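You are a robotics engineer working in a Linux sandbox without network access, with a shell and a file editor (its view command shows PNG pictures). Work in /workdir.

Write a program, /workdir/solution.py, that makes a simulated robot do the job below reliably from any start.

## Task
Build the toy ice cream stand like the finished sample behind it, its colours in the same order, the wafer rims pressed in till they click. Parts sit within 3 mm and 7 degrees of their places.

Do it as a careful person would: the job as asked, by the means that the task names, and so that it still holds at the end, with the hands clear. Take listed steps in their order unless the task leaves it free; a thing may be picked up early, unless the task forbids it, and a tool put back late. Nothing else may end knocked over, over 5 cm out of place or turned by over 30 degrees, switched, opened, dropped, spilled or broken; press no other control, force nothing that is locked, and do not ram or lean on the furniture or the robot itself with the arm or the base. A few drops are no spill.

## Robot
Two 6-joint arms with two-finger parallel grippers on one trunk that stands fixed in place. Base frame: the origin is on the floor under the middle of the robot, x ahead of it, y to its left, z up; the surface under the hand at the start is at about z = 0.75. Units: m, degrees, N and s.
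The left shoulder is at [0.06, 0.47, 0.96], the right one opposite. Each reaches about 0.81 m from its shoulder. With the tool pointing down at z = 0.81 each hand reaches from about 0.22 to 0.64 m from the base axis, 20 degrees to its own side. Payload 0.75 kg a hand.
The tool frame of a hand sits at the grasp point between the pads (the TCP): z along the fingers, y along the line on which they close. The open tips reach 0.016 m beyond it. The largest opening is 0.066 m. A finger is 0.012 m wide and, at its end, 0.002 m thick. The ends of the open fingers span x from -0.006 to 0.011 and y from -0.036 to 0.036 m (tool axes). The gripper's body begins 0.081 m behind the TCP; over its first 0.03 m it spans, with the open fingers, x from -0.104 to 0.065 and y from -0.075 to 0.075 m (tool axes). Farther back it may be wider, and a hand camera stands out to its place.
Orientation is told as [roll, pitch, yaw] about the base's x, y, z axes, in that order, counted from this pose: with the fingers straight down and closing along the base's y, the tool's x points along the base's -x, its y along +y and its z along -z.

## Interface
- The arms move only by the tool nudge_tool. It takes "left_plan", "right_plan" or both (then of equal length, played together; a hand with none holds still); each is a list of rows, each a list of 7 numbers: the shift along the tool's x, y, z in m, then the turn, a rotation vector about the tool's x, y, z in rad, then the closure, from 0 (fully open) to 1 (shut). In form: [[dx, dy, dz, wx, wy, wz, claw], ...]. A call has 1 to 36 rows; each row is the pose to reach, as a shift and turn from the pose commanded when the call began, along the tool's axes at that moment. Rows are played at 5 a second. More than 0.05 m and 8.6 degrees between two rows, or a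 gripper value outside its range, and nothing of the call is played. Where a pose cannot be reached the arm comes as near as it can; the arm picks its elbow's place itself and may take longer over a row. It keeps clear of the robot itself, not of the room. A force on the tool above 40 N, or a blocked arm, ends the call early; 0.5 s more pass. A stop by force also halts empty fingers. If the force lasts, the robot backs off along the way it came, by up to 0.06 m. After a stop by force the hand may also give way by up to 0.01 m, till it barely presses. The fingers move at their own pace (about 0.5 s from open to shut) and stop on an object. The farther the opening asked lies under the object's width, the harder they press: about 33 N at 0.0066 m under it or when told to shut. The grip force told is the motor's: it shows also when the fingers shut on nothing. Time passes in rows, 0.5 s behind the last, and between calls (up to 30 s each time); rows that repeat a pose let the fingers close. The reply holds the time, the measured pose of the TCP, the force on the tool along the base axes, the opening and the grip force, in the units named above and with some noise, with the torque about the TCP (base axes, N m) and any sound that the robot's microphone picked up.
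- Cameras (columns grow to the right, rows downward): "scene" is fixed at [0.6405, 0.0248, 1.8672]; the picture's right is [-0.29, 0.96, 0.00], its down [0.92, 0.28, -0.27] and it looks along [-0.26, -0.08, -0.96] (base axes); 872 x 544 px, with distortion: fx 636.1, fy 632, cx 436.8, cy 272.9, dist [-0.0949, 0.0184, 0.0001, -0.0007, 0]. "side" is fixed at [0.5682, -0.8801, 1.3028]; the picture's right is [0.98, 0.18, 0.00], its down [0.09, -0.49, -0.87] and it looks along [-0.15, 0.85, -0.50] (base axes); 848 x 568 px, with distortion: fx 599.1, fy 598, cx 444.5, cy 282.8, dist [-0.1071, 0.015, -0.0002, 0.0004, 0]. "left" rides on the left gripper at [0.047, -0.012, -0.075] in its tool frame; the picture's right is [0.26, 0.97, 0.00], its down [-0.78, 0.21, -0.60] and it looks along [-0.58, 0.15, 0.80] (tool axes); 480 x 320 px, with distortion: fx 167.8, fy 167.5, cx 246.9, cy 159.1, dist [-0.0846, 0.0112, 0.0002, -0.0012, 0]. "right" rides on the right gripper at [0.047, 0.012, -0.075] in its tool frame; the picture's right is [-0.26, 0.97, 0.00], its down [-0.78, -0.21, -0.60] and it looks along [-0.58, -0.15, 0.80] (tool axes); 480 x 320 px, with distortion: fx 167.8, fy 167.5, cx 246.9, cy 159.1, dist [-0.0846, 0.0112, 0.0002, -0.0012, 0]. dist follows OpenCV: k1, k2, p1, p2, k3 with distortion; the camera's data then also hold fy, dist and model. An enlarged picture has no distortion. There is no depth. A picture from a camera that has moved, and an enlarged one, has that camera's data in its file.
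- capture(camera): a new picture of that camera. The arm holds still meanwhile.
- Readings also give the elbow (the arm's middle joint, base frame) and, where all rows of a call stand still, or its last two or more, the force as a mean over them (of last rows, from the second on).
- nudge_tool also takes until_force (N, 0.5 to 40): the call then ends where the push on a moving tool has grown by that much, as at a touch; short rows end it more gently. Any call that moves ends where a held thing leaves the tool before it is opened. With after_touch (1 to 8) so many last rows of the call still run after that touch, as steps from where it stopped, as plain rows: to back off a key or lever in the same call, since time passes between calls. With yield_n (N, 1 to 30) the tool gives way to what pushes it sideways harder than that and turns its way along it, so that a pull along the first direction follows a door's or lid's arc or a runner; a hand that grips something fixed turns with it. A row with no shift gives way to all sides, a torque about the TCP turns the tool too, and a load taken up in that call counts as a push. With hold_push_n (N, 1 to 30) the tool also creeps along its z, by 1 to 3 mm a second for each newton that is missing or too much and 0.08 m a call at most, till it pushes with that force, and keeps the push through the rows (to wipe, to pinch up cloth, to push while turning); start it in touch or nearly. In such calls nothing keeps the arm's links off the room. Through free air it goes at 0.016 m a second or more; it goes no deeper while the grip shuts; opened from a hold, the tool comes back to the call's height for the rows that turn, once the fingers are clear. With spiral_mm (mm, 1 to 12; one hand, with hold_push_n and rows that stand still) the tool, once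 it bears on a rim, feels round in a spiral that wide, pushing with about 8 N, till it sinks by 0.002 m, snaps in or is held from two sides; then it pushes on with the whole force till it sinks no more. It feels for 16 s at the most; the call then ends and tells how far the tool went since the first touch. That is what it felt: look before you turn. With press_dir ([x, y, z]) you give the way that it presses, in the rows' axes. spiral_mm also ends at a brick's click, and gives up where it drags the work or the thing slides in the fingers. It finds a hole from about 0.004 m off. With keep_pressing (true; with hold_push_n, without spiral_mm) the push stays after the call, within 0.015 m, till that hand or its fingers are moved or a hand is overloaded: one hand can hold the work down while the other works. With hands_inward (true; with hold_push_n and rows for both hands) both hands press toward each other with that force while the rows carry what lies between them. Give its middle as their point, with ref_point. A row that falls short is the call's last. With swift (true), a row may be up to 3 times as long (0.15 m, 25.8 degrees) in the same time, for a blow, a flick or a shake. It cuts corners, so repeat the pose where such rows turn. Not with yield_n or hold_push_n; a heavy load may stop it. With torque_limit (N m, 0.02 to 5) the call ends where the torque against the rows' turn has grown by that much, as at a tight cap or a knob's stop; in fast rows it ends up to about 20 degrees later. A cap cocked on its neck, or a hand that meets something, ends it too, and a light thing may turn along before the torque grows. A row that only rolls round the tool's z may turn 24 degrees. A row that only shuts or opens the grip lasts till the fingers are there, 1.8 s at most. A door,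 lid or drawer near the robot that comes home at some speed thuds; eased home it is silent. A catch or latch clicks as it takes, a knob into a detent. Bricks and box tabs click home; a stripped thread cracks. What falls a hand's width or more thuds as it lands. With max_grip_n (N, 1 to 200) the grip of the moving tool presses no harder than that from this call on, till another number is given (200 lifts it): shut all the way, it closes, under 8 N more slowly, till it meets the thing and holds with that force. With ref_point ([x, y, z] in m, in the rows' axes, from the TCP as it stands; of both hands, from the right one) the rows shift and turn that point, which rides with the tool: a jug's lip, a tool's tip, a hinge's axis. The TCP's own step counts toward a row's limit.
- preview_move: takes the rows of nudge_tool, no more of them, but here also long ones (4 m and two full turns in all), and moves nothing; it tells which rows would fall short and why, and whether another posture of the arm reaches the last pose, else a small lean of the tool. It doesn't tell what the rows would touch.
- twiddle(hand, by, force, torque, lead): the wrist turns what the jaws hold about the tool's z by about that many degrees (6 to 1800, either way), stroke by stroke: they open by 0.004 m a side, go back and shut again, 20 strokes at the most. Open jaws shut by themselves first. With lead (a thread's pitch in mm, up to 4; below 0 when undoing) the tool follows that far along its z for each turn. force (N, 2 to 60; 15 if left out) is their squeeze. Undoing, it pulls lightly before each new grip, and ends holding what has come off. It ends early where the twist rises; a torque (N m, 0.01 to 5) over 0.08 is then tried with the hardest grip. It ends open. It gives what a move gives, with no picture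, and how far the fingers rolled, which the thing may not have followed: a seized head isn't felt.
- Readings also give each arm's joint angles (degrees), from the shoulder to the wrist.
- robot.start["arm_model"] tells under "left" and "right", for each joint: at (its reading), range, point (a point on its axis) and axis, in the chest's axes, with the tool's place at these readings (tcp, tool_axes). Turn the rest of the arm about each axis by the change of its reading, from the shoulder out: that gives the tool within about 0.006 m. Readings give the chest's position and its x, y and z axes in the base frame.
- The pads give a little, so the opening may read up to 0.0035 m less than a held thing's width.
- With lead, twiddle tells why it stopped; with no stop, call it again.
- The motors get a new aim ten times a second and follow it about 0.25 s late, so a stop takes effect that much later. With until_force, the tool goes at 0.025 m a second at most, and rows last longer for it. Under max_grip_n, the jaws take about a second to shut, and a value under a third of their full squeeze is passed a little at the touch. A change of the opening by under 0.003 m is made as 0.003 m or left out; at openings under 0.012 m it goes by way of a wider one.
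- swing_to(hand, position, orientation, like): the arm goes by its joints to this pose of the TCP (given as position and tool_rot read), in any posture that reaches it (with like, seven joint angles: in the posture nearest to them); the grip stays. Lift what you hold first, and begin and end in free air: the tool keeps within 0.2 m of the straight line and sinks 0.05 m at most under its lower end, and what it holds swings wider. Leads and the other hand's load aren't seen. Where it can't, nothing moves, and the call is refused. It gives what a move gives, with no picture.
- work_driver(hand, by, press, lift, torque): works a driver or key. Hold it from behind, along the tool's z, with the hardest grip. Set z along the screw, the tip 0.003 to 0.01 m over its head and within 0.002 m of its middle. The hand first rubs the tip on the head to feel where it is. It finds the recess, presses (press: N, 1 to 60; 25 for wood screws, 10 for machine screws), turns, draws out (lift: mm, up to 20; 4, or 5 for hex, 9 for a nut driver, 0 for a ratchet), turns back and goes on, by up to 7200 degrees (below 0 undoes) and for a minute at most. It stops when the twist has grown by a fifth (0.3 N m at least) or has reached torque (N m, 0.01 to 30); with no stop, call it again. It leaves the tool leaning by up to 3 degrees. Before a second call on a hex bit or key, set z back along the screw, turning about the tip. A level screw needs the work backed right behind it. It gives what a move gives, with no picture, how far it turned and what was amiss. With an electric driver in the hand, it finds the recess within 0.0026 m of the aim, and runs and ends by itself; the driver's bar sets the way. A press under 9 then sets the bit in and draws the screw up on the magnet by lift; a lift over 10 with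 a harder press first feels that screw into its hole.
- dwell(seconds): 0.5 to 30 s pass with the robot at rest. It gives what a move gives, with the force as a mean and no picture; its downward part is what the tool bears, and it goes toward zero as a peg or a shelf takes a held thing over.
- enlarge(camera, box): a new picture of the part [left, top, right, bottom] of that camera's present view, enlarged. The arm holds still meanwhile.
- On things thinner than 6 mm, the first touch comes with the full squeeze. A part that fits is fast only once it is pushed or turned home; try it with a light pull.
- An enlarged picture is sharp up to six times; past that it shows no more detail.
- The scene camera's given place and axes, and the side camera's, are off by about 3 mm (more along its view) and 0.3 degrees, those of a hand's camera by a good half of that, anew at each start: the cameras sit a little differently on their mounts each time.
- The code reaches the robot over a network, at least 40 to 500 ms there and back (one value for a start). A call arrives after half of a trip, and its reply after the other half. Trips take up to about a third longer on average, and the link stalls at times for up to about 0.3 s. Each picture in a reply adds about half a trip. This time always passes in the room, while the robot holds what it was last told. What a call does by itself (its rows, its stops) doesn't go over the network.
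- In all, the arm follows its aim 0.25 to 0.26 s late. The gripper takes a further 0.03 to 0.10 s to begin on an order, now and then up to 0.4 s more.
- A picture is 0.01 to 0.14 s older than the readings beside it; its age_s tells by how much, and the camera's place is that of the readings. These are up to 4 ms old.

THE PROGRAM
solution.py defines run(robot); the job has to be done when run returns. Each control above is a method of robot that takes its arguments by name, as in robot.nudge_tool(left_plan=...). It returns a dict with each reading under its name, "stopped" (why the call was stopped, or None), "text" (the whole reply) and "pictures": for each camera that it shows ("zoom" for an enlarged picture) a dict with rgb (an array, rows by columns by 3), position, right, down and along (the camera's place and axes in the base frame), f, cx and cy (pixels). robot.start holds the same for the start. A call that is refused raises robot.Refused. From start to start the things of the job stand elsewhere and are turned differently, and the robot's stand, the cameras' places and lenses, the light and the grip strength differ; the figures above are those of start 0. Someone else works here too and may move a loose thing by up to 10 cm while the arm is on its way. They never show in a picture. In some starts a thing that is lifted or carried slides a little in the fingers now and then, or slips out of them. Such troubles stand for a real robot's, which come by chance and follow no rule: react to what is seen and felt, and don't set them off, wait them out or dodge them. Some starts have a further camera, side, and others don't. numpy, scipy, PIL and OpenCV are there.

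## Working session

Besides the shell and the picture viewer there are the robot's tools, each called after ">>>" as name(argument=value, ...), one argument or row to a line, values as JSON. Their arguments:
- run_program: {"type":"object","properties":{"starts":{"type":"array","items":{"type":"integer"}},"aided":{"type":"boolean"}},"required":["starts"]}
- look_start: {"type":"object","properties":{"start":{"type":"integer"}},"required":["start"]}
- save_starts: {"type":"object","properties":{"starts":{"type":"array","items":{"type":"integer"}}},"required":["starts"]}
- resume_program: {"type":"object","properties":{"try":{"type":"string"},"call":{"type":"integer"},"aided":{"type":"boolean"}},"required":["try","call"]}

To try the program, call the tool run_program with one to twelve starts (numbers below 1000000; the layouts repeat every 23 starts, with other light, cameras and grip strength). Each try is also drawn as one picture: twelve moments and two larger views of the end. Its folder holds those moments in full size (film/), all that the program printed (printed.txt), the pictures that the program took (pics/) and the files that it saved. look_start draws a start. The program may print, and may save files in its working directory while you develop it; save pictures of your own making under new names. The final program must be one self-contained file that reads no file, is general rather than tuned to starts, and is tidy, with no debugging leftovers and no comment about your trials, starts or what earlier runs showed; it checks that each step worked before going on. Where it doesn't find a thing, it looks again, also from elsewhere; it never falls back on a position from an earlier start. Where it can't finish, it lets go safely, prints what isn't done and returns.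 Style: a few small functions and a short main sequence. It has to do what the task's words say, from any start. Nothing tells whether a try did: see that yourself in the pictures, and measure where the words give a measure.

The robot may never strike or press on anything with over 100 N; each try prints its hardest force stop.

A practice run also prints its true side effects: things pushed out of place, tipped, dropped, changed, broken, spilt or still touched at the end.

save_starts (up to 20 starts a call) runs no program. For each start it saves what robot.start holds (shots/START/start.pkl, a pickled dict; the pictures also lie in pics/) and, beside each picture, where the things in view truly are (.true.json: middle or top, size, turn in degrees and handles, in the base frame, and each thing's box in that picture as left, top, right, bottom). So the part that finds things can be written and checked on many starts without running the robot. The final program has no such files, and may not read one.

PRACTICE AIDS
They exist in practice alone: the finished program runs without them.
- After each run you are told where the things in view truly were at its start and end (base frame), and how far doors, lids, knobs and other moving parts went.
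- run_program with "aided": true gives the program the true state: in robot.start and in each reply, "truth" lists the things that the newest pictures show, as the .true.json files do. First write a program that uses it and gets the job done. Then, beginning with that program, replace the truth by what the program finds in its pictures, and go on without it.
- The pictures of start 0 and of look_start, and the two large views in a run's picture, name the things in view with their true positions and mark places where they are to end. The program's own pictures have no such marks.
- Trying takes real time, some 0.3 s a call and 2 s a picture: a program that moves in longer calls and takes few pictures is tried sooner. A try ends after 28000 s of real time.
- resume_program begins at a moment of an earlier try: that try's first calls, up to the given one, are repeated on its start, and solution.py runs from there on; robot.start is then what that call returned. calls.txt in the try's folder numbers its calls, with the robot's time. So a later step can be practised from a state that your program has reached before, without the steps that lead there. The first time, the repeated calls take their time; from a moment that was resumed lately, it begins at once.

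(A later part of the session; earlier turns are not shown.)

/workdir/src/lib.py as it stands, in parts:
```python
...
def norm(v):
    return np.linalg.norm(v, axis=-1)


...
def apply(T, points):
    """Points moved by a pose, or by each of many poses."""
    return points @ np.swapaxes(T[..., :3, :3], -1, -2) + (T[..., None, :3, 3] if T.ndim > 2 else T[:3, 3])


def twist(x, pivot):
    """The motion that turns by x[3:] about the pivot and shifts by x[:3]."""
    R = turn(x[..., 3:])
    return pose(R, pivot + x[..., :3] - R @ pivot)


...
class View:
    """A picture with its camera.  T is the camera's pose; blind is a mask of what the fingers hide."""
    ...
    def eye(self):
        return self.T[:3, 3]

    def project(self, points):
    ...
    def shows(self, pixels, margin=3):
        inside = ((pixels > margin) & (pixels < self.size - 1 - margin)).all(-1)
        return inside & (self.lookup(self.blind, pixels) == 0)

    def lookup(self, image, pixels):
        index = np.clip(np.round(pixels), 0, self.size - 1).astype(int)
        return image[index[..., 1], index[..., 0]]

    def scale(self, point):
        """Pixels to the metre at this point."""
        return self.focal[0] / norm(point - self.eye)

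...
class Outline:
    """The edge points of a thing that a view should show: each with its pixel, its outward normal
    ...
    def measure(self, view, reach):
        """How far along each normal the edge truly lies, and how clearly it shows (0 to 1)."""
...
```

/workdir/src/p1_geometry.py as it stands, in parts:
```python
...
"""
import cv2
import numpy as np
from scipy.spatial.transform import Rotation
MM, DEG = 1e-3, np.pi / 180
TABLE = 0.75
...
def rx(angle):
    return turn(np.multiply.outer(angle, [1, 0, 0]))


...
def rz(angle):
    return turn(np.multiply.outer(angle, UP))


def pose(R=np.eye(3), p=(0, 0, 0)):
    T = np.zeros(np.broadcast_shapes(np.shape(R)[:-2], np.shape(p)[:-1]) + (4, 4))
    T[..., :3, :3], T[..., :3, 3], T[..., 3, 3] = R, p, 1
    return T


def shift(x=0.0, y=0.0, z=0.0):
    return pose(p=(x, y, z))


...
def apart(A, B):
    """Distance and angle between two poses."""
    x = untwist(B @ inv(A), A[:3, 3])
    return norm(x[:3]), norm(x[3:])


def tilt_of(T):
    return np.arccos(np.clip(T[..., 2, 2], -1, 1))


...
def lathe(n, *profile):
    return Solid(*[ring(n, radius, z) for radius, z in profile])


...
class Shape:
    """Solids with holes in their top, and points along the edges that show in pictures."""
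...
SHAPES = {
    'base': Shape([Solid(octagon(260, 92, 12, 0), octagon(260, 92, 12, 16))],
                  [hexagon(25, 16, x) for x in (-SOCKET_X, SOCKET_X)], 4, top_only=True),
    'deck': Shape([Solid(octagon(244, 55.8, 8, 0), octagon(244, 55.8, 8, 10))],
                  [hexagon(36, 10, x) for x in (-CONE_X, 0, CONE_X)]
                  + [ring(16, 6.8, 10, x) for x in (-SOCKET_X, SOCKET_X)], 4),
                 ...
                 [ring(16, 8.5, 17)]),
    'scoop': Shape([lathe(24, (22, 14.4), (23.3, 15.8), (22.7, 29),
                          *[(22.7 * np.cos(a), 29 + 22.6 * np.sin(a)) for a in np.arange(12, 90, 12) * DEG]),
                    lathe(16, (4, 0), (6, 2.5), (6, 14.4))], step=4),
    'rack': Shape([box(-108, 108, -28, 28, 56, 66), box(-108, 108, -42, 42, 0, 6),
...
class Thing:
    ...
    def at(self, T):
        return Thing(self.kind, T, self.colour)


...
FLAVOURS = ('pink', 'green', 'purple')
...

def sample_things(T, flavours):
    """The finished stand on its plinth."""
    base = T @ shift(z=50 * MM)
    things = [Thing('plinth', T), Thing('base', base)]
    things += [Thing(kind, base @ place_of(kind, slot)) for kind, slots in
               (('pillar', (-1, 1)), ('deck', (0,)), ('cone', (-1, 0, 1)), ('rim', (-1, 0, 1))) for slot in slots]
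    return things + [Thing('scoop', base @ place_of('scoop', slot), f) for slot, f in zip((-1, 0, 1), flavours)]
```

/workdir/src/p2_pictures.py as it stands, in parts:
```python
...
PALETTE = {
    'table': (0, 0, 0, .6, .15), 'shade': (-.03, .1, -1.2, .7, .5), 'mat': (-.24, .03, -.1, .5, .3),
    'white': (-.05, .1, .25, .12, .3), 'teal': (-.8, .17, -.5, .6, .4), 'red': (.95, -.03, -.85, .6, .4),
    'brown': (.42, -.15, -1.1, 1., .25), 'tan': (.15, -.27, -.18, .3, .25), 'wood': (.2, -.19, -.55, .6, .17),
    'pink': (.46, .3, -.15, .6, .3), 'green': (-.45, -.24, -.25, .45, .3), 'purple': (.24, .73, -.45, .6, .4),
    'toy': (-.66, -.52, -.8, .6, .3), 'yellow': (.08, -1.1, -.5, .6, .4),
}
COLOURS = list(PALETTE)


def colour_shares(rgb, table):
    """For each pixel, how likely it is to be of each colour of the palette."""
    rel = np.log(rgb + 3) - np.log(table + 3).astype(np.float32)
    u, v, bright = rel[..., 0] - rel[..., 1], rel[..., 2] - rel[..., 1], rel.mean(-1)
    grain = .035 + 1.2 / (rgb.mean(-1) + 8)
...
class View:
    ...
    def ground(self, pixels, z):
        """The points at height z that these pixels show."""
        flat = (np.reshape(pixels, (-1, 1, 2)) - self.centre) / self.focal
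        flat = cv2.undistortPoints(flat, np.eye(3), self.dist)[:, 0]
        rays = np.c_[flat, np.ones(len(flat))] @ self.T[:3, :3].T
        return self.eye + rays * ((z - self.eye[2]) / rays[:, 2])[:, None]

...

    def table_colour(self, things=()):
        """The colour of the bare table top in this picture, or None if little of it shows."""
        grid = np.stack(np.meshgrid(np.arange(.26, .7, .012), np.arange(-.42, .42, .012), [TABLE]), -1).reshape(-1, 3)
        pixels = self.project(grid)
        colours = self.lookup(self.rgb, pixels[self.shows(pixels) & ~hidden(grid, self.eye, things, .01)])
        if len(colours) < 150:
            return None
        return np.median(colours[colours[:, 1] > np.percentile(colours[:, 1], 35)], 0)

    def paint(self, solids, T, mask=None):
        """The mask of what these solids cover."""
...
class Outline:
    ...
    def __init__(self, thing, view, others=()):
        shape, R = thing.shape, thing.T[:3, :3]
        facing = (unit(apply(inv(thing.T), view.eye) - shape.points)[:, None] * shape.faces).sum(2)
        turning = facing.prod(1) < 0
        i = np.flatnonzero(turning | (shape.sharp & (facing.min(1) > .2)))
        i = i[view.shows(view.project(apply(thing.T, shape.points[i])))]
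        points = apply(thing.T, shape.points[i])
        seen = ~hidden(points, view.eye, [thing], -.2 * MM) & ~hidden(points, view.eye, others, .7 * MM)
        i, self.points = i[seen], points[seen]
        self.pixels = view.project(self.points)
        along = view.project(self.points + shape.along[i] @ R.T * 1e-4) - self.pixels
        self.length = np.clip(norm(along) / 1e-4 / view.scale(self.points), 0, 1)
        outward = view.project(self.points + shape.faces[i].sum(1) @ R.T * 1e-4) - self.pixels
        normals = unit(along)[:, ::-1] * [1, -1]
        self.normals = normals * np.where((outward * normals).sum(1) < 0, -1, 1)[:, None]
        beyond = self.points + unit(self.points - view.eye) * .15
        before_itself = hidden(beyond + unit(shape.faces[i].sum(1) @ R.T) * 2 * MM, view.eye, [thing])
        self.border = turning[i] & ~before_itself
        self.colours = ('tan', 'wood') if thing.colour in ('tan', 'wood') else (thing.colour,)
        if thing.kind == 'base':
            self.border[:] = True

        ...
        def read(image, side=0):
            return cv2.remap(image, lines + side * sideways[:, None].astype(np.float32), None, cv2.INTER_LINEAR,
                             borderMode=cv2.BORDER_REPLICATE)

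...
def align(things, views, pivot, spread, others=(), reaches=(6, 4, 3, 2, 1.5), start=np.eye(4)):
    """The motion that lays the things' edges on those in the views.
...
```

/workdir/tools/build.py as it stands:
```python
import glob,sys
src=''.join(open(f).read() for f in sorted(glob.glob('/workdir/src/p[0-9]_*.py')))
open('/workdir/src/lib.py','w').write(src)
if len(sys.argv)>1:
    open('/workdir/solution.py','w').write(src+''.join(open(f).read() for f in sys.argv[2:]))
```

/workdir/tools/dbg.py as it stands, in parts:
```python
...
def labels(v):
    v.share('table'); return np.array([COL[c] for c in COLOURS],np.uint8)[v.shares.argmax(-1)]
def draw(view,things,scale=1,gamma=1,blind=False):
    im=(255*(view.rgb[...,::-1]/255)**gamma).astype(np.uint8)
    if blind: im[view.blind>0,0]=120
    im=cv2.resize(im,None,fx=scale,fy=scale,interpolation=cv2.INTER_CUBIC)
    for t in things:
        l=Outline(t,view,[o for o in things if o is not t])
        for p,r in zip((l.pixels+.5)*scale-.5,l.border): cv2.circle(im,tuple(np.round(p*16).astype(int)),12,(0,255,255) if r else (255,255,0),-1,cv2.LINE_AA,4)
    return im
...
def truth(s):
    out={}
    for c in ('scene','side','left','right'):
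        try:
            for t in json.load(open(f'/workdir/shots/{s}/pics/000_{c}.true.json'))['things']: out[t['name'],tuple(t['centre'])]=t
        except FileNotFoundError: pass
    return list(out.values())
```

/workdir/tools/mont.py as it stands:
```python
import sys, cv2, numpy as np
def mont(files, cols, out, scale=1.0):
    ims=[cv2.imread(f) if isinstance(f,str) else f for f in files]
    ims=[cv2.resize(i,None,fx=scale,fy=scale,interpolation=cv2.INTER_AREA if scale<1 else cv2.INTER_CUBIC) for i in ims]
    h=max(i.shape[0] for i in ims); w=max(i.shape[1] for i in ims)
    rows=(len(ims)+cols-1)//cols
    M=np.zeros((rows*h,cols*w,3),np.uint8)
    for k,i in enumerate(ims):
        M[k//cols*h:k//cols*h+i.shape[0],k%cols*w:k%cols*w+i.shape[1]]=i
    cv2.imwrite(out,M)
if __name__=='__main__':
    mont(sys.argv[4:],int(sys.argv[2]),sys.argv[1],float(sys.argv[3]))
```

```bash
cd /workdir
cat > tools/fake.py <<'EOF'
import sys; sys.path[:0]=['/workdir/tools']
from dbg import *
class Fake:
    def __init__(s,n):
        s.d=pickle.load(open(f'/workdir/runs/010_start{n}/data.pkl','rb')); s.start=s.d['start']; s.n=0
    def capture(s,camera): return {'pictures':{'scene':s.d['scene']}}
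    def enlarge(s,camera,box):
        s.n+=1
        p=s.d['scene']; v=View(p); W,H=v.size
        c=cv2.undistortPoints(((np.reshape(box,(2,1,2))-v.centre)/v.focal).astype(float),np.eye(3),v.dist)[:,0]
        f=min(W/abs(c[1,0]-c[0,0]),H/abs(c[1,1]-c[0,1])); m=c.mean(0); cx,cy=W/2-m[0]*f,H/2-m[1]*f
        X,Y=np.meshgrid((np.arange(W)-cx)/f,(np.arange(H)-cy)/f); P=apply(v.T,np.stack([X,Y,np.ones_like(X)],-1))
        out=cv2.remap(p['rgb'],v.project(P).astype(np.float32),None,cv2.INTER_CUBIC)
        for t in s.d['tiles']:
            u=np.stack([X*t['f']+t['cx'],Y*t['f']+t['cy']],-1).astype(np.float32); ok=((u>1)&(u<np.array(t['rgb'].shape[1::-1])-2)).all(-1)
            if ok.any(): out[ok]=cv2.remap(t['rgb'],u,None,cv2.INTER_CUBIC)[ok]
        return {'pictures':{'zoom':dict(rgb=out,position=p['position'],right=p['right'],down=p['down'],along=p['along'],f=f,cx=cx,cy=cy)}}
if __name__=='__main__':
    ims=[]
    for n in range(46,58):
        r=Fake(n); v=View(r.d['scene']); 
        out=[(t['name'],t['centre']) for t in truth(n-46) if not v.shows(v.project(np.array(t['centre'])),15) and abs(t['centre'][1])<.62 and 'croc' not in t['name']]
        print(n,v.eye,int(v.focal[0]),len(r.d['tiles']),out)
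        print('   ',*[np.round(norm(np.array(x)[:3])*1000,1) for x in r.d['settle'][5]],'|',*[np.round(norm(np.array(x)[:3])*1000,1) for x in r.d['settle'][13]])
    for n,c in ((51,(.377,-.247)),(55,(.602,-.269)),(55,(.369,-.328)),(46,(.624,-.232)),(51,(.541,.199)),(57,(.641,.03))):
        r=Fake(n); v=View(r.d['scene']); p=v.project(np.array([*c,.776])); w=.055*v.scale(np.array([*c,.776]))
        ims.append(r.enlarge('scene',[*(p-[w*1.6,w]),*(p+[w*1.6,w])])['pictures']['zoom']['rgb'][:,164:-164,::-1])
    mont(ims,3,'v/a.png',.75)
EOF
python tools/fake.py
```

```text
46 [ 0.62 -0.3   1.83] 482 18 []
    5.1 0.9 1.1 0.8 1.0 1.3 | 3.7 2.8 2.5 0.7 1.9 1.3
47 [0.75 0.13 1.75] 656 16 [('wooden cone stand', [0.647, 0.375, 0.783])]
    3.1 3.0 2.9 0.6 0.7 2.4 | 4.3 1.3 0.5 1.3 0.7 0.6
48 [ 0.41 -0.15  1.88] 597 9 []
    6.0 1.8 1.9 2.0 2.9 1.4 | 5.3 1.3 2.5 2.0 1.4 0.4
49 [ 0.64 -0.18  1.76] 566 15 []
    4.1 2.6 1.1 1.5 3.3 3.8 | 5.5 2.7 0.9 0.7 0.6 0.7
50 [0.45 0.33 2.14] 647 10 []
    7.2 2.6 2.5 0.7 0.6 1.0 | 6.9 1.1 1.9 1.0 1.2 0.6
51 [ 0.77 -0.06  1.78] 675 9 []
    5.4 1.6 1.1 0.8 1.3 0.7 | 3.5 1.5 1.1 0.5 0.6 0.6
52 [0.61 0.34 2.1 ] 675 14 []
    5.6 2.0 0.8 1.9 1.5 1.1 | 6.1 1.1 1.6 1.3 1.8 1.6
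53 [ 0.17 -0.24  1.85] 650 11 []
    5.6 1.2 0.7 1.0 0.8 0.9 | 5.2 1.4 1.1 1.3 2.9 0.8
54 [0.07 0.4  2.22] 665 18 []
    3.2 2.6 1.4 1.1 1.9 1.9 | 5.6 1.7 1.7 1.2 0.4 0.5
55 [0.41 0.08 1.98] 579 14 []
    5.9 0.4 1.8 0.8 0.8 1.0 | 5.2 2.9 1.1 1.6 0.6 1.3
56 [ 0.73 -0.28  1.86] 553 18 []
    5.5 1.5 1.2 0.9 0.9 1.2 | 7.4 0.7 1.0 0.9 0.9 1.4
57 [ 0.31 -0.24  1.93] 474 18 []
    4.0 0.7 1.6 1.1 0.8 0.5 | 6.3 1.4 1.6 0.8 0.9 0.9
```

View /workdir/v/a.png

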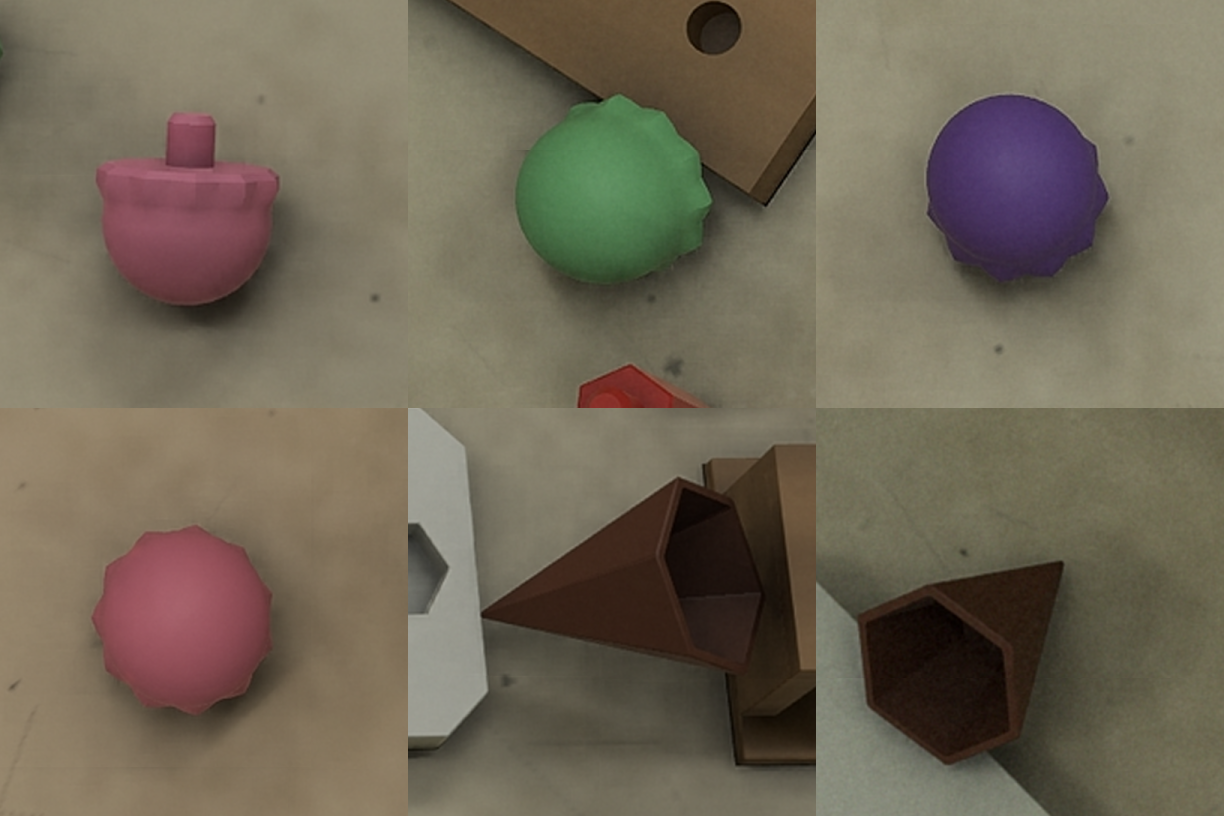

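```bash
cd /workdir && python - <<'EOF'
p='/workdir/src/p1_geometry.py'; s=open(p).read()
s=s.replace('''    'scoop': Shape([lathe(24, (22, 14.4), (23.3, 15.8), (22.7, 29),
                          *[(22.7 * np.cos(a), 29 + 22.6 * np.sin(a)) for a in np.arange(12, 90, 12) * DEG]),
                    lathe(16, (4, 0), (6, 2.5), (6, 14.4))], step=4),''','''    'scoop': Shape([lathe(24, *[(22.7 * np.cos(a), 29 + 22.6 * np.sin(a)) for a in np.arange(-24, 90, 12) * DEG]),
                    lathe(20, (np.tile([22.3, 20.3], 10), 14.4), (np.tile([24.6, 22.2], 10), 17), (21.8, 26)),
                    lathe(16, (4, 0), (6, 2.5), (6, 14.4))], step=4),''')
open(p,'w').write(s)
p='/workdir/src/p2_pictures.py'; s=open(p).read()
s=s.replace('''    def table_colour(self''','''    def around(self, pixel, factor, size):
        """A smaller view, scaled by factor, with this pixel in its middle."""
        part = copy.copy(self)
        part.size = np.array(size)
        offset = part.size // 2 - pixel * factor
        part.focal, part.centre = self.focal * factor, self.centre * factor + offset
        part.blind = np.zeros(part.size[::-1], np.uint8)
        return part

    def table_colour(self''')
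s=s.replace('''        self.colours = ('tan', 'wood') if thing.colour in ('tan', 'wood') else (thing.colour,)
''','''        self.colours = kindred(thing.colour)
''')
s=s.replace('''COLOURS = list(PALETTE)
''','''COLOURS = list(PALETTE)
BACKGROUND = ('table', 'shade', 'mat')


def kindred(colour):
    return {'tan': ('tan', 'wood'), 'wood': ('tan', 'wood'), 'any': FLAVOURS}.get(colour, (colour,))
''')
open(p,'w').write(s)
p='/workdir/src/p1_geometry.py'; s=open(p).read()
s=s.replace('import cv2\n','import copy\nimport itertools\n\nimport cv2\n')
s=s.replace('''def sample_things(T, flavours):''','''def sample_things(T, flavours=('any',) * 3):''')
open(p,'w').write(s)
EOF
cat > src/p4_finding.py <<'EOF'


# ---------------------------------------------------------------- finding things

class Camera:
    """The overhead camera.  T is its corrected pose."""

    def __init__(self, robot, name):
        self.robot, self.name, self.T, self.table = robot, name, None, None

    def view(self, picture):
        return View(picture, self.T, self.table)

    def look(self, things=()):
        view = self.view(self.robot.capture(camera=self.name)['pictures'][self.name])
        colour = view.table_colour(things)
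        view.table = self.table = self.table if colour is None else colour
        self.whole = view
        return view

    def zoom(self, point, radius):
        """An enlarged view of what lies this near to the point, or of as much of it as shows."""
        size = self.whole.size
        half = np.clip(radius * self.whole.scale(point) / size[1], 1 / 12, .45) * size
        middle = np.clip(self.whole.project(point), half, size - half)
        box = np.round(np.r_[middle - half, middle + half]).astype(int).tolist()
        return self.view(self.robot.enlarge(camera=self.name, box=box)['pictures']['zoom'])


def resting(kind, R, spot, floor=TABLE):
    """The pose of a part that is turned by R, with its middle over the spot, on the floor."""
    shape = SHAPES[kind]
    return pose(R, np.r_[spot[:2] - (R @ shape.middle)[:2], floor - (shape.corners @ R[2]).min()])


# How a thing may lie: its tilt, the turns about its own axis, and the step and end of its headings.
LYING = {
    'base': [(0, [0], 3, 180)], 'deck': [(0, [0], 3, 180)], 'rack': [(0, [0], 3, 180)], 'board': [(0, [0], 3, 180)],
    'pillar': [(0, [0], 10, 60), (90, [0], 10, 360)],
    'cone': [(71.7, [0], 10, 360), (180, [0], 10, 60), (0, [0], 10, 60), (50, [0, 30], 20, 360), (90, [0, 30], 20, 360)],
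    'rim': [(0, [0], 6, 60), (180, [0], 6, 60), (90, [0], 15, 360)],
    'scoop': [(0, [0], 6, 36), (38, [0, 18], 15, 360), (116, [0, 18], 15, 360), (150, [0], 30, 360)],
}


def ways_to_lie(kind, ways=slice(None)):
    return [rz(heading * DEG) @ rx(tilt * DEG) @ rz(roll * DEG) for tilt, rolls, step, end in LYING[kind][ways]
            for roll in rolls for heading in range(0, end, step)]


def open_to_view(view, known):
    """The mask of the pixels that show the work table and no known thing."""
    top = box(140, 800, -700, 720, 750, 751)
    mask = view.paint([top, box(620, 800, -300, 400, 750, 960)], np.eye(4)) & (1 - view.blind)
    for thing in known:
        if thing.kind not in ('base', 'deck', 'rack', 'board', 'plinth'):
            mask &= 1 - view.paint(thing.shape.solids, thing.T)
    return mask


def unexplained(view, colour, known):
    """How much each pixel shows of this colour, apart from the known things that have it too."""
    mask = open_to_view(view, known)
    for thing in known:
        if set(kindred(thing.colour)) & set(kindred(colour)) or thing.kind == 'plinth':
            mask &= 1 - cv2.dilate(view.paint(thing.shape.solids, thing.T), np.ones((5, 5)))
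    return view.share(*kindred(colour)) * mask


def slide(view, guesses, known, cells=36):
    """Slides each guess (a list of things) to where its colours fit the view best; best guess first."""
    first = guesses[0]
    middle = np.mean([t.middle for t in first], 0)
    radius = max(norm(t.middle - middle) + t.shape.radius for t in first)
    factor = min(1, cells / radius / view.scale(middle))
    canvas = view.around(view.project(middle), factor, [int(2.6 * cells) | 1] * 2)
    against = view.share(*BACKGROUND) * (1 - view.blind)
    evidence = {c: cv2.resize(unexplained(view, c, known) - against, None, fx=factor, fy=factor, interpolation=cv2.INTER_AREA)
                for c in {t.colour for t in first}}
    found = []
    for things in guesses:
        covered, score = canvas.blind.copy(), 0
        for thing in sorted(things, key=lambda t: -t.middle[2]):
            mask = canvas.paint(thing.shape.solids, thing.T) & (1 - covered)
            covered |= mask
            score = score + cv2.filter2D(evidence[thing.colour], -1, mask.astype(np.float32), borderType=cv2.BORDER_CONSTANT)
        _, best, _, pixel = cv2.minMaxLoc(score)
        to = view.ground((np.array(pixel) + .5) / factor - .5, middle[2])[0]
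        found.append((best, [t.at(shift(*(to - middle)) @ t.T) for t in things]))
    return [things for _, things in sorted(found, key=lambda f: -f[0])]


def spread(sideways, upward, tilt, heading):
    """How far a pose may be off, in mm and degrees."""
    return np.array([sideways * MM, sideways * MM, upward * MM, tilt * DEG, tilt * DEG, heading * DEG])


def fitted(things, views, how_far, others, reaches=(8, 6, 4, 3, 2, 1.5)):
    """The things laid on their edges in the views, and the share of their border that was found."""
    motion, share, count, _ = align(things, views, things[0].middle, how_far, others, reaches)
    return [t.at(motion @ t.T) for t in things], share * min(1, count / 15)


def overlap(thing, view, known):
    """How well the thing covers the patch of its colour, from 0 to 1."""
    own, mask = unexplained(view, thing.colour, known), view.paint(thing.shape.solids, thing.T)
    near = cv2.dilate(mask, np.ones((int(.016 * view.scale(thing.middle)) | 1,) * 2))
    return (own * mask).sum() / ((own * near).sum() + (view.share(*BACKGROUND) * (1 - view.blind) * mask).sum() + 1)


def identify(camera, kinds, colour, spot, known):
    """The thing of one of these kinds that fits best near the spot, and how well it does."""
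    view = camera.zoom(spot, SHAPES[kinds[0]].radius * 1.25 + .03)
    trials = []
    for kind in kinds:
        guesses = slide(view, [[Thing(kind, resting(kind, R, spot), colour)] for R in ways_to_lie(kind)], known)
        chosen = []
        for (guess,) in guesses:
            if all(apart(guess.T, other.T)[1] > 12 * DEG for other in chosen):
                chosen.append(guess)
            if len(chosen) == {'cone': 8, 'scoop': 8, 'rim': 3, 'pillar': 3}.get(kind, 1):
                break
        for guess in chosen:
            loose = spread(6, 10, 12, 10) if kind == 'cone' else spread(4, 1, 1, 8) if kind != 'scoop' else spread(4, 2, 4, 10)
            (thing,), share = fitted([guess], [view], loose, known)
            trials.append((share * overlap(thing, view, known), thing))
    score, thing = max(trials, key=lambda trial: trial[0])
    return thing, score


def search(camera, kinds, colour, known):
    """One more thing of this colour in the camera's present view, or None."""
    view, shape = camera.whole, SHAPES[kinds[0]]
    patches = unexplained(view, colour, known)
    for _ in range(4):
        blur = max(1, .45 * shape.radius * view.scale(np.array([.45, 0, TABLE])))
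        _, strength, _, pixel = cv2.minMaxLoc(cv2.GaussianBlur(patches, (0, 0), blur))
        if strength < .06:
            break
        thing, score = identify(camera, kinds, colour, view.ground(np.array(pixel, float), TABLE + .02)[0], known)
        if score > .3:
            thing.score = score
            return thing
        cv2.circle(patches, pixel, int(2 * blur), 0, -1)
    return None


def find_sample(camera):
    """The things of the finished sample, which stands at the back of the table."""
    view, T = camera.whole, pose(rz(-90 * DEG), (.72, 0, TABLE))
    for headings in (range(-20, 21, 10), range(-8, 9, 2)):
        things = slide(view, [sample_things(T @ pose(rz(a * DEG))) for a in headings], [])[0]
        T = things[0].T
    things, _ = fitted(things, [view], spread(8, .1, .01, 3), [], (4, 3, 2))
    return fitted(things, [camera.zoom(things[4].middle, .2)], spread(3, .1, .01, 1), [], (4, 3, 2, 1.5))
EOF
python tools/build.py; cat > tools/t_survey.py <<'EOF'
import sys; sys.path[:0]=['/workdir/tools']
from fake import *
K={'stand base':'base','cone deck':'deck','stand pillar':'pillar','wafer cone':'cone','wafer rim':'rim','ice cream scoop':'scoop','wooden cone stand':'rack','peg board':'board','approved sample':'plinth'}
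def one(n):
    t0=time.time(); r=Fake(n); cam=Camera(r,'scene'); v=cam.look(); tr=[t for t in truth(n-46) if t['name'] in K]
    known,q=find_sample(cam); txt=[f'{n} sample %.2f '%q+str(known[0].T[:2,3])]
    todo=[(('base',),'white'),(('deck',),'teal'),(('rack','board'),'wood'),(('rack','board'),'wood')]+[(('scoop',),f) for f in FLAVOURS]+[(('pillar',),'red')]*2+[(('cone',),'brown')]*3+[(('rim',),'tan')]*3
    for kinds,c in todo:
        t=search(cam,kinds,c,known)
        if t is None: txt.append(f'MISSING {kinds}'); continue
        known.append(t); b=min([x for x in tr if K[x['name']]==t.kind] or tr,key=lambda x:norm(x['centre'][:2]-t.middle[:2]))
        txt.append('%s %.2f d%.0f z%.0f t%.0f/%s'%(t.kind,t.score,norm(b['centre'][:2]-t.middle[:2])*1000,(apply(t.T,t.shape.corners)[:,2].min()-.75)*1000,tilt_of(t.T)/DEG,b.get('tilt')))
    cv2.imwrite(f'v/s{n}.png',draw(v,known,2))
    pickle.dump([(t.kind,t.T,t.colour) for t in known],open(f'v/known{n}.pkl','wb'))
    return '; '.join(txt)+' %.0fs'%(time.time()-t0)
if __name__=='__main__':
    from multiprocessing import Pool
    cv2.setNumThreads(1)
    for x in Pool(2).imap(one,[int(a) for a in sys.argv[1:]] or range(46,58)): print(x)
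EOF
OMP_NUM_THREADS=1 OPENBLAS_NUM_THREADS=1 python tools/t_survey.py
```

```text
46 sample 0.76 [ 0.7 -0. ]; base 0.87 d5 z-2 t1/0; deck 0.47 d5 z-2 t1/0; rack 0.70 d3 z-1 t2/0; board 0.88 d7 z-0 t1/0; scoop 0.50 d5 z-0 t4/0; scoop 0.59 d6 z0 t4/0; scoop 0.58 d5 z0 t120/0; pillar 0.54 d6 z0 t0/0; pillar 0.55 d4 z0 t0/0; cone 0.97 d4 z3 t72/72; cone 0.89 d5 z3 t72/72; cone 0.94 d8 z12 t72/72; rim 0.92 d4 z0 t1/0; rim 0.88 d4 z0 t1/0; rim 0.87 d4 z0 t1/0 13s
47 sample 0.79 [0.74 0.05]; base 0.88 d9 z-5 t1/0; deck 0.54 d9 z-2 t0/0; rack 0.84 d10 z-3 t2/0; board 0.79 d9 z-2 t1/0; scoop 0.68 d7 z0 t5/0; scoop 0.55 d9 z-0 t36/0; scoop 0.41 d9 z0 t2/0; pillar 0.71 d9 z-0 t1/0; pillar 0.74 d8 z-0 t1/0; cone 0.97 d9 z11 t74/72; cone 0.86 d9 z-1 t63/62; cone 0.84 d10 z6 t71/72; rim 0.86 d9 z0 t0/0; rim 0.84 d9 z-0 t0/0; rim 0.94 d9 z-0 t0/0 11s
48 sample 0.79 [ 0.76 -0.05]; base 0.87 d7 z-4 t1/0; deck 0.75 d7 z-4 t2/0; rack 0.83 d8 z0 t1/0; board 0.94 d5 z-2 t1/0; scoop 0.63 d6 z0 t2/0; scoop 0.50 d5 z0 t113/0; scoop 0.64 d5 z0 t5/0; pillar 0.59 d7 z-0 t1/0; pillar 0.58 d6 z0 t0/0; cone 0.94 d8 z0 t72/72; cone 0.96 d7 z-3 t72/72; cone 0.89 d8 z-1 t71/72; rim 0.82 d8 z-1 t1/0; rim 0.88 d9 z-0 t1/0; rim 0.92 d9 z-0 t179/0 10s
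49 sample 0.68 [0.75 0.06]; base 0.85 d8 z-1 t1/0; deck 0.44 d9 z-1 t1/0; rack 0.70 d10 z-2 t2/0; board 0.96 d8 z0 t0/0; scoop 0.39 d9 z0 t152/0; scoop 0.56 d8 z0 t5/0; scoop 0.62 d9 z1 t3/0; pillar 0.53 d9 z-0 t3/0; MISSING ('pillar',); cone 0.88 d10 z0 t72/72; cone 0.92 d10 z0 t72/72; cone 0.82 d7 z8 t72/72; rim 0.90 d11 z0 t1/0; rim 0.87 d10 z0 t1/0; rim 0.92 d13 z0 t1/0 11s
50 sample 0.80 [0.75 0.05]; base 0.77 d5 z-0 t0/0; deck 0.68 d4 z-3 t3/0; rack 0.86 d4 z1 t1/0; board 0.69 d5 z-1 t1/0; scoop 0.63 d4 z0 t5/0; scoop 0.63 d6 z0 t119/0; scoop 0.64 d4 z-0 t4/0; pillar 0.58 d5 z-0 t1/0; pillar 0.48 d5 z-0 t0/0; cone 0.97 d4 z-4 t72/72; cone 0.96 d3 z-1 t72/72; cone 0.95 d5 z-14 t85/70; rim 0.87 d3 z-0 t1/0; rim 0.89 d3 z-0 t0/0; rim 0.88 d4 z0 t179/0 11s
51 sample 0.70 [0.75 0.05]; base 0.87 d6 z-6 t2/0; deck 0.64 d7 z-3 t1/0; rack 0.51 d9 z-2 t1/0; board 0.81 d5 z-1 t1/0; scoop 0.82 d5 z1 t117/116; scoop 0.60 d5 z-0 t3/0; scoop 0.57 d4 z-0 t3/0; pillar 0.47 d5 z-0 t0/0; pillar 0.55 d6 z-1 t3/0; cone 0.82 d7 z-11 t48/45; cone 0.79 d7 z-3 t72/72; cone 0.72 d6 z4 t72/72; rim 0.87 d6 z0 t179/0; rim 0.91 d6 z0 t179/0; rim 0.94 d9 z-0 t0/0 10s
52 sample 0.74 [0.75 0.05]; base 0.87 d4 z-1 t1/0; deck 0.62 d5 z-1 t1/0; rack 0.72 d5 z-1 t1/0; board 0.96 d4 z-1 t1/0; scoop 0.64 d5 z0 t3/0; scoop 0.60 d3 z0 t4/0; scoop 0.69 d5 z0 t3/0; pillar 0.46 d5 z-0 t1/0; pillar 0.39 d4 z0 t0/0; cone 0.97 d4 z4 t72/72; cone 0.88 d5 z3 t71/72; cone 0.95 d4 z3 t72/72; rim 0.91 d5 z0 t0/0; rim 0.86 d5 z0 t0/0; rim 0.77 d4 z-0 t0/0 12s
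53 sample 0.82 [0.7 0.1]; base 0.78 d4 z-3 t1/0; deck 0.59 d4 z-1 t1/0; rack 0.67 d5 z-1 t1/0; board 0.98 d137 z-2 t1/0; scoop 0.56 d3 z-0 t156/0; scoop 0.53 d4 z0 t117/0; scoop 0.62 d4 z0 t5/0; pillar 0.96 d4 z-0 t1/0; pillar 0.68 d3 z-0 t1/0; cone 0.82 d3 z-3 t180/180; cone 0.96 d4 z2 t71/72; cone 0.96 d3 z12 t72/72; rim 0.94 d2 z0 t179/0; rim 0.96 d2 z0 t179/0; rim 0.95 d5 z-0 t0/0 10s
54 sample 0.81 [0.75 0.16]; base 0.78 d11 z-3 t1/0; deck 0.74 d10 z-2 t1/0; rack 0.95 d10 z-1 t2/0; board 0.97 d12 z-2 t1/0; scoop 0.66 d11 z0 t119/0; scoop 0.68 d11 z0 t117/0; scoop 0.69 d12 z0 t3/0; pillar 0.72 d10 z-0 t0/0; pillar 0.71 d9 z0 t0/0; cone 0.97 d10 z-2 t72/72; cone 0.97 d9 z-3 t71/72; cone 0.97 d10 z1 t74/72; rim 0.92 d10 z0 t179/0; rim 0.91 d10 z-0 t1/0; rim 0.94 d9 z-0 t0/0 12s
55 sample 0.69 [ 0.75 -0.05]; base 0.79 d4 z-2 t1/0; deck 0.73 d5 z-2 t1/0; rack 0.86 d6 z-1 t2/0; board 0.91 d3 z-2 t1/0; scoop 0.78 d4 z1 t114/116; scoop 0.57 d3 z0 t117/38; scoop 0.71 d5 z0 t4/0; pillar 0.51 d2 z-0 t2/0; pillar 0.77 d6 z-0 t1/0; cone 0.98 d7 z6 t63/62; cone 0.96 d5 z3 t71/72; cone 0.96 d7 z3 t71/72; rim 0.91 d7 z0 t0/0; rim 0.92 d6 z0 t1/0; rim 0.90 d6 z-0 t1/0 12s
56 sample 0.76 [ 0.75 -0.05]; base 0.88 d3 z-1 t0/0; deck 0.75 d2 z-2 t2/0; rack 0.79 d3 z-2 t3/0; board 0.96 d3 z-1 t1/0; scoop 0.65 d2 z-0 t4/0; scoop 0.54 d2 z-0 t2/0; scoop 0.64 d2 z-0 t4/0; pillar 0.64 d3 z-0 t0/0; pillar 0.57 d2 z-0 t0/0; cone 0.92 d3 z0 t72/72; cone 0.95 d2 z1 t72/72; cone 0.81 d2 z2 t71/72; rim 0.90 d3 z0 t0/0; rim 0.91 d3 z0 t0/0; rim 0.92 d3 z-0 t0/0 12s
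57 sample 0.79 [0.8 0. ]; base 0.67 d5 z-1 t1/0; deck 0.66 d6 z-2 t1/0; rack 0.66 d109 z-1 t1/72; board 0.96 d6 z-0 t0/0; scoop 0.78 d6 z0 t3/0; scoop 0.55 d7 z-0 t4/0; scoop 0.69 d6 z-0 t3/0; pillar 0.69 d5 z-0 t0/0; pillar 0.99 d6 z-0 t1/0; cone 0.94 d6 z-1 t55/55; cone 0.94 d6 z-5 t56/56; cone 0.94 d5 z-2 t72/72; rim 0.95 d9 z-0 t178/0; rim 0.80 d5 z-0 t0/0; rim 0.88 d5 z-0 t0/0 13s
```

```bash
cd /workdir && cat > tools/show.py <<'EOF'
import sys; sys.path[:0]=['/workdir/tools']
from fake import *
ims=[]
for a in sys.argv[1:]:
    n,kind,i=a.split(':'); r=Fake(int(n)); cam=Camera(r,'scene'); cam.look(); known=[Thing(*k) for k in pickle.load(open(f'v/known{n}.pkl','rb'))]
    t=[k for k in known[14:] if k.kind==kind][int(i)]; v=cam.zoom(t.middle,t.shape.radius*1.25+.03)
    p=v.project(t.middle).astype(int); w=int(t.shape.radius*1.15*v.scale(t.middle)); s=400/(2*w)
    crop=lambda im,k: cv2.getRectSubPix(im,(400,400),tuple((p*k).astype(float)))
    ims.append(np.vstack([crop(draw(v,[t],s),s),crop(cv2.resize(labels(v),None,fx=s,fy=s,interpolation=0),s)]))
mont(ims,len(ims),'v/a.png')
EOF
python tools/show.py 49:pillar:0 52:pillar:1 49:deck:0 49:scoop:0
```

```text
(no output)
```

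View /workdir/v/a.png

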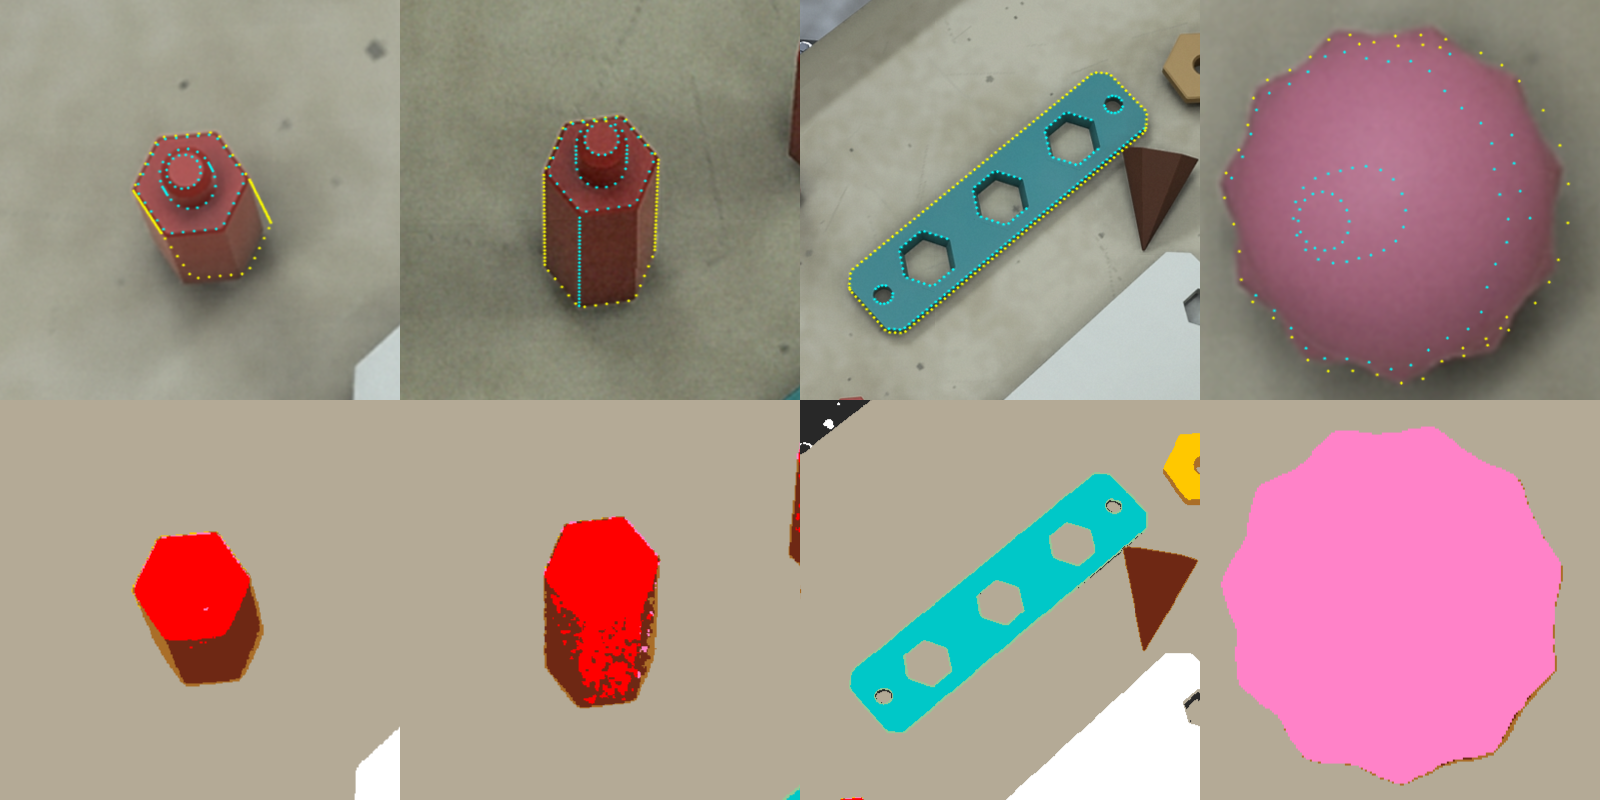

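```bash
cd /workdir && cat > tools/scoopfit.py <<'EOF'
import sys; sys.path[:0]=['/workdir/tools']
from fake import *
import lib
from scipy.optimize import least_squares
def shape(x,k):
    R,zc,z0,r0,a0,z1,r1,a1,z2,r2,a2,rp,zp,rq=x
    w=np.tile([1,-1] if k==2 else [1,-.5,-.5],11)
    return Shape([lathe(24,*[(R*np.cos(a),zc+R*np.sin(a)) for a in np.arange(-24,90,12)*DEG]),lathe(11*k,(r0+a0*w,z0),(r1+a1*w,z1),(r2+a2*w,z2)),lathe(16,(rq,0),(rp,zp),(rp,z0))],step=2.5)
x0=np.array([22.65,29,14.4,21.3,.8,17,23.2,1.3,25,22.2,.3,6,2.5,4])
cases=[(51,(.377,-.247),'pink',116),(55,(.602,-.269),'green',38),(55,(.369,-.328),'purple',0),(46,(.624,-.232),'pink',0),(49,(.649,-.156),'pink',0),(53,(.355,-.234),None,0),(54,(.642,-.106),None,0),(52,(.448,-.339),None,0),(56,(.451,-.334),None,0)]
for k in (2,3):
    lib.SHAPES['scoop']=shape(x0,k); data=[]
    for n,c,col,tilt in cases:
        cam=Camera(Fake(n),'scene'); cam.look(); spot=np.array([*c,.776]); v=cam.zoom(spot,.06)
        col=max(FLAVOURS,key=lambda f:v.lookup(v.share(f),v.project(spot)))
        G=slide(v,[[Thing('scoop',resting('scoop',rz(h*DEG)@rx(tilt*DEG)@rz(r*DEG),spot),col)] for h in (range(0,360,10) if tilt else [0]) for r in range(0,33,4)],[],60)
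        t=max((fitted(g,[v],spread(4,5,3 if tilt else .1,10),[]) for g in G[:8]),key=lambda f:f[1])[0][0]; data.append([t,v,tilt])
    x=x0.copy()
    for it in range(8):
        A=[];b=[]
        for d in data:
            lib.SHAPES['scoop']=S=shape(x,k); (t,),q=fitted([d[0].at(d[0].T)],[d[1]],spread(2,5,2 if d[2] else .01,5),[],(3,2)); d[0]=t; v=d[1]
            l=Outline(t,v); off,cl=l.measure(v,3); idx=[norm(apply(t.T,S.points)-p).argmin() for p in l.points]; J=[]
            for i in range(len(x)):
                S2=shape(x+np.eye(len(x))[i]*.002,k)
                J.append(((v.project(apply(t.T,S2.points[idx]))-l.pixels)*l.normals).sum(1)/.002 if len(S2.points)==len(S.points) else 0*off)
            P=((v.project(apply(twist(np.eye(6)*1e-5,t.middle),l.points))-l.pixels)*l.normals).sum(2).T/1e-5
            w=np.sqrt(cl*l.border/(1+(off/1.5)**2)); J=np.array(J).T*w[:,None]; P=P*w[:,None]
            H=np.eye(len(w))-P@np.linalg.solve(P.T@P+np.diag(1/spread(2,5,2 if d[2] else .01,5)**2),P.T)
            A.append(J.T@H@J); b.append(J.T@H@(off*w)); d[3:]=[q]
        x+=np.linalg.solve(sum(A)+np.eye(len(x))*2,sum(b)-.5*(x-x0))
    print(k,x,np.array([d[3] for d in data]),np.array([tilt_of(d[0].T)/DEG for d in data]))
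    ims=[cv2.getRectSubPix(draw(v,[t],400/(.066*v.scale(t.middle))),(400,400),tuple(v.project(t.middle)*400/(.066*v.scale(t.middle)))) for t,v,*_ in data[:4]]
    if k==2: all_=ims
mont(all_+ims,4,'v/a.png')
EOF
time python tools/scoopfit.py
```

```text
2 [22.81 28.84 14.04 21.05  0.97 16.99 23.48  1.17 23.29 23.35  0.81  6.34  2.03  4.54] [0.81 0.8  0.83 0.77 0.7  0.68 0.89 0.84 0.69] [116.11  37.41   0.01   0.01   0.01   0.01   0.01   0.01   0.01]
3 [22.84 28.9  14.07 21.16  1.12 17.25 23.5   1.3  23.41 23.22  0.87  6.36  2.06  4.58] [0.82 0.85 0.81 0.8  0.71 0.67 0.86 0.86 0.7 ] [116.1   38.39   0.01   0.01   0.     0.     0.01   0.01   0.01]
real	0m29.312s
user	0m38.843s
sys	0m0.463s
```

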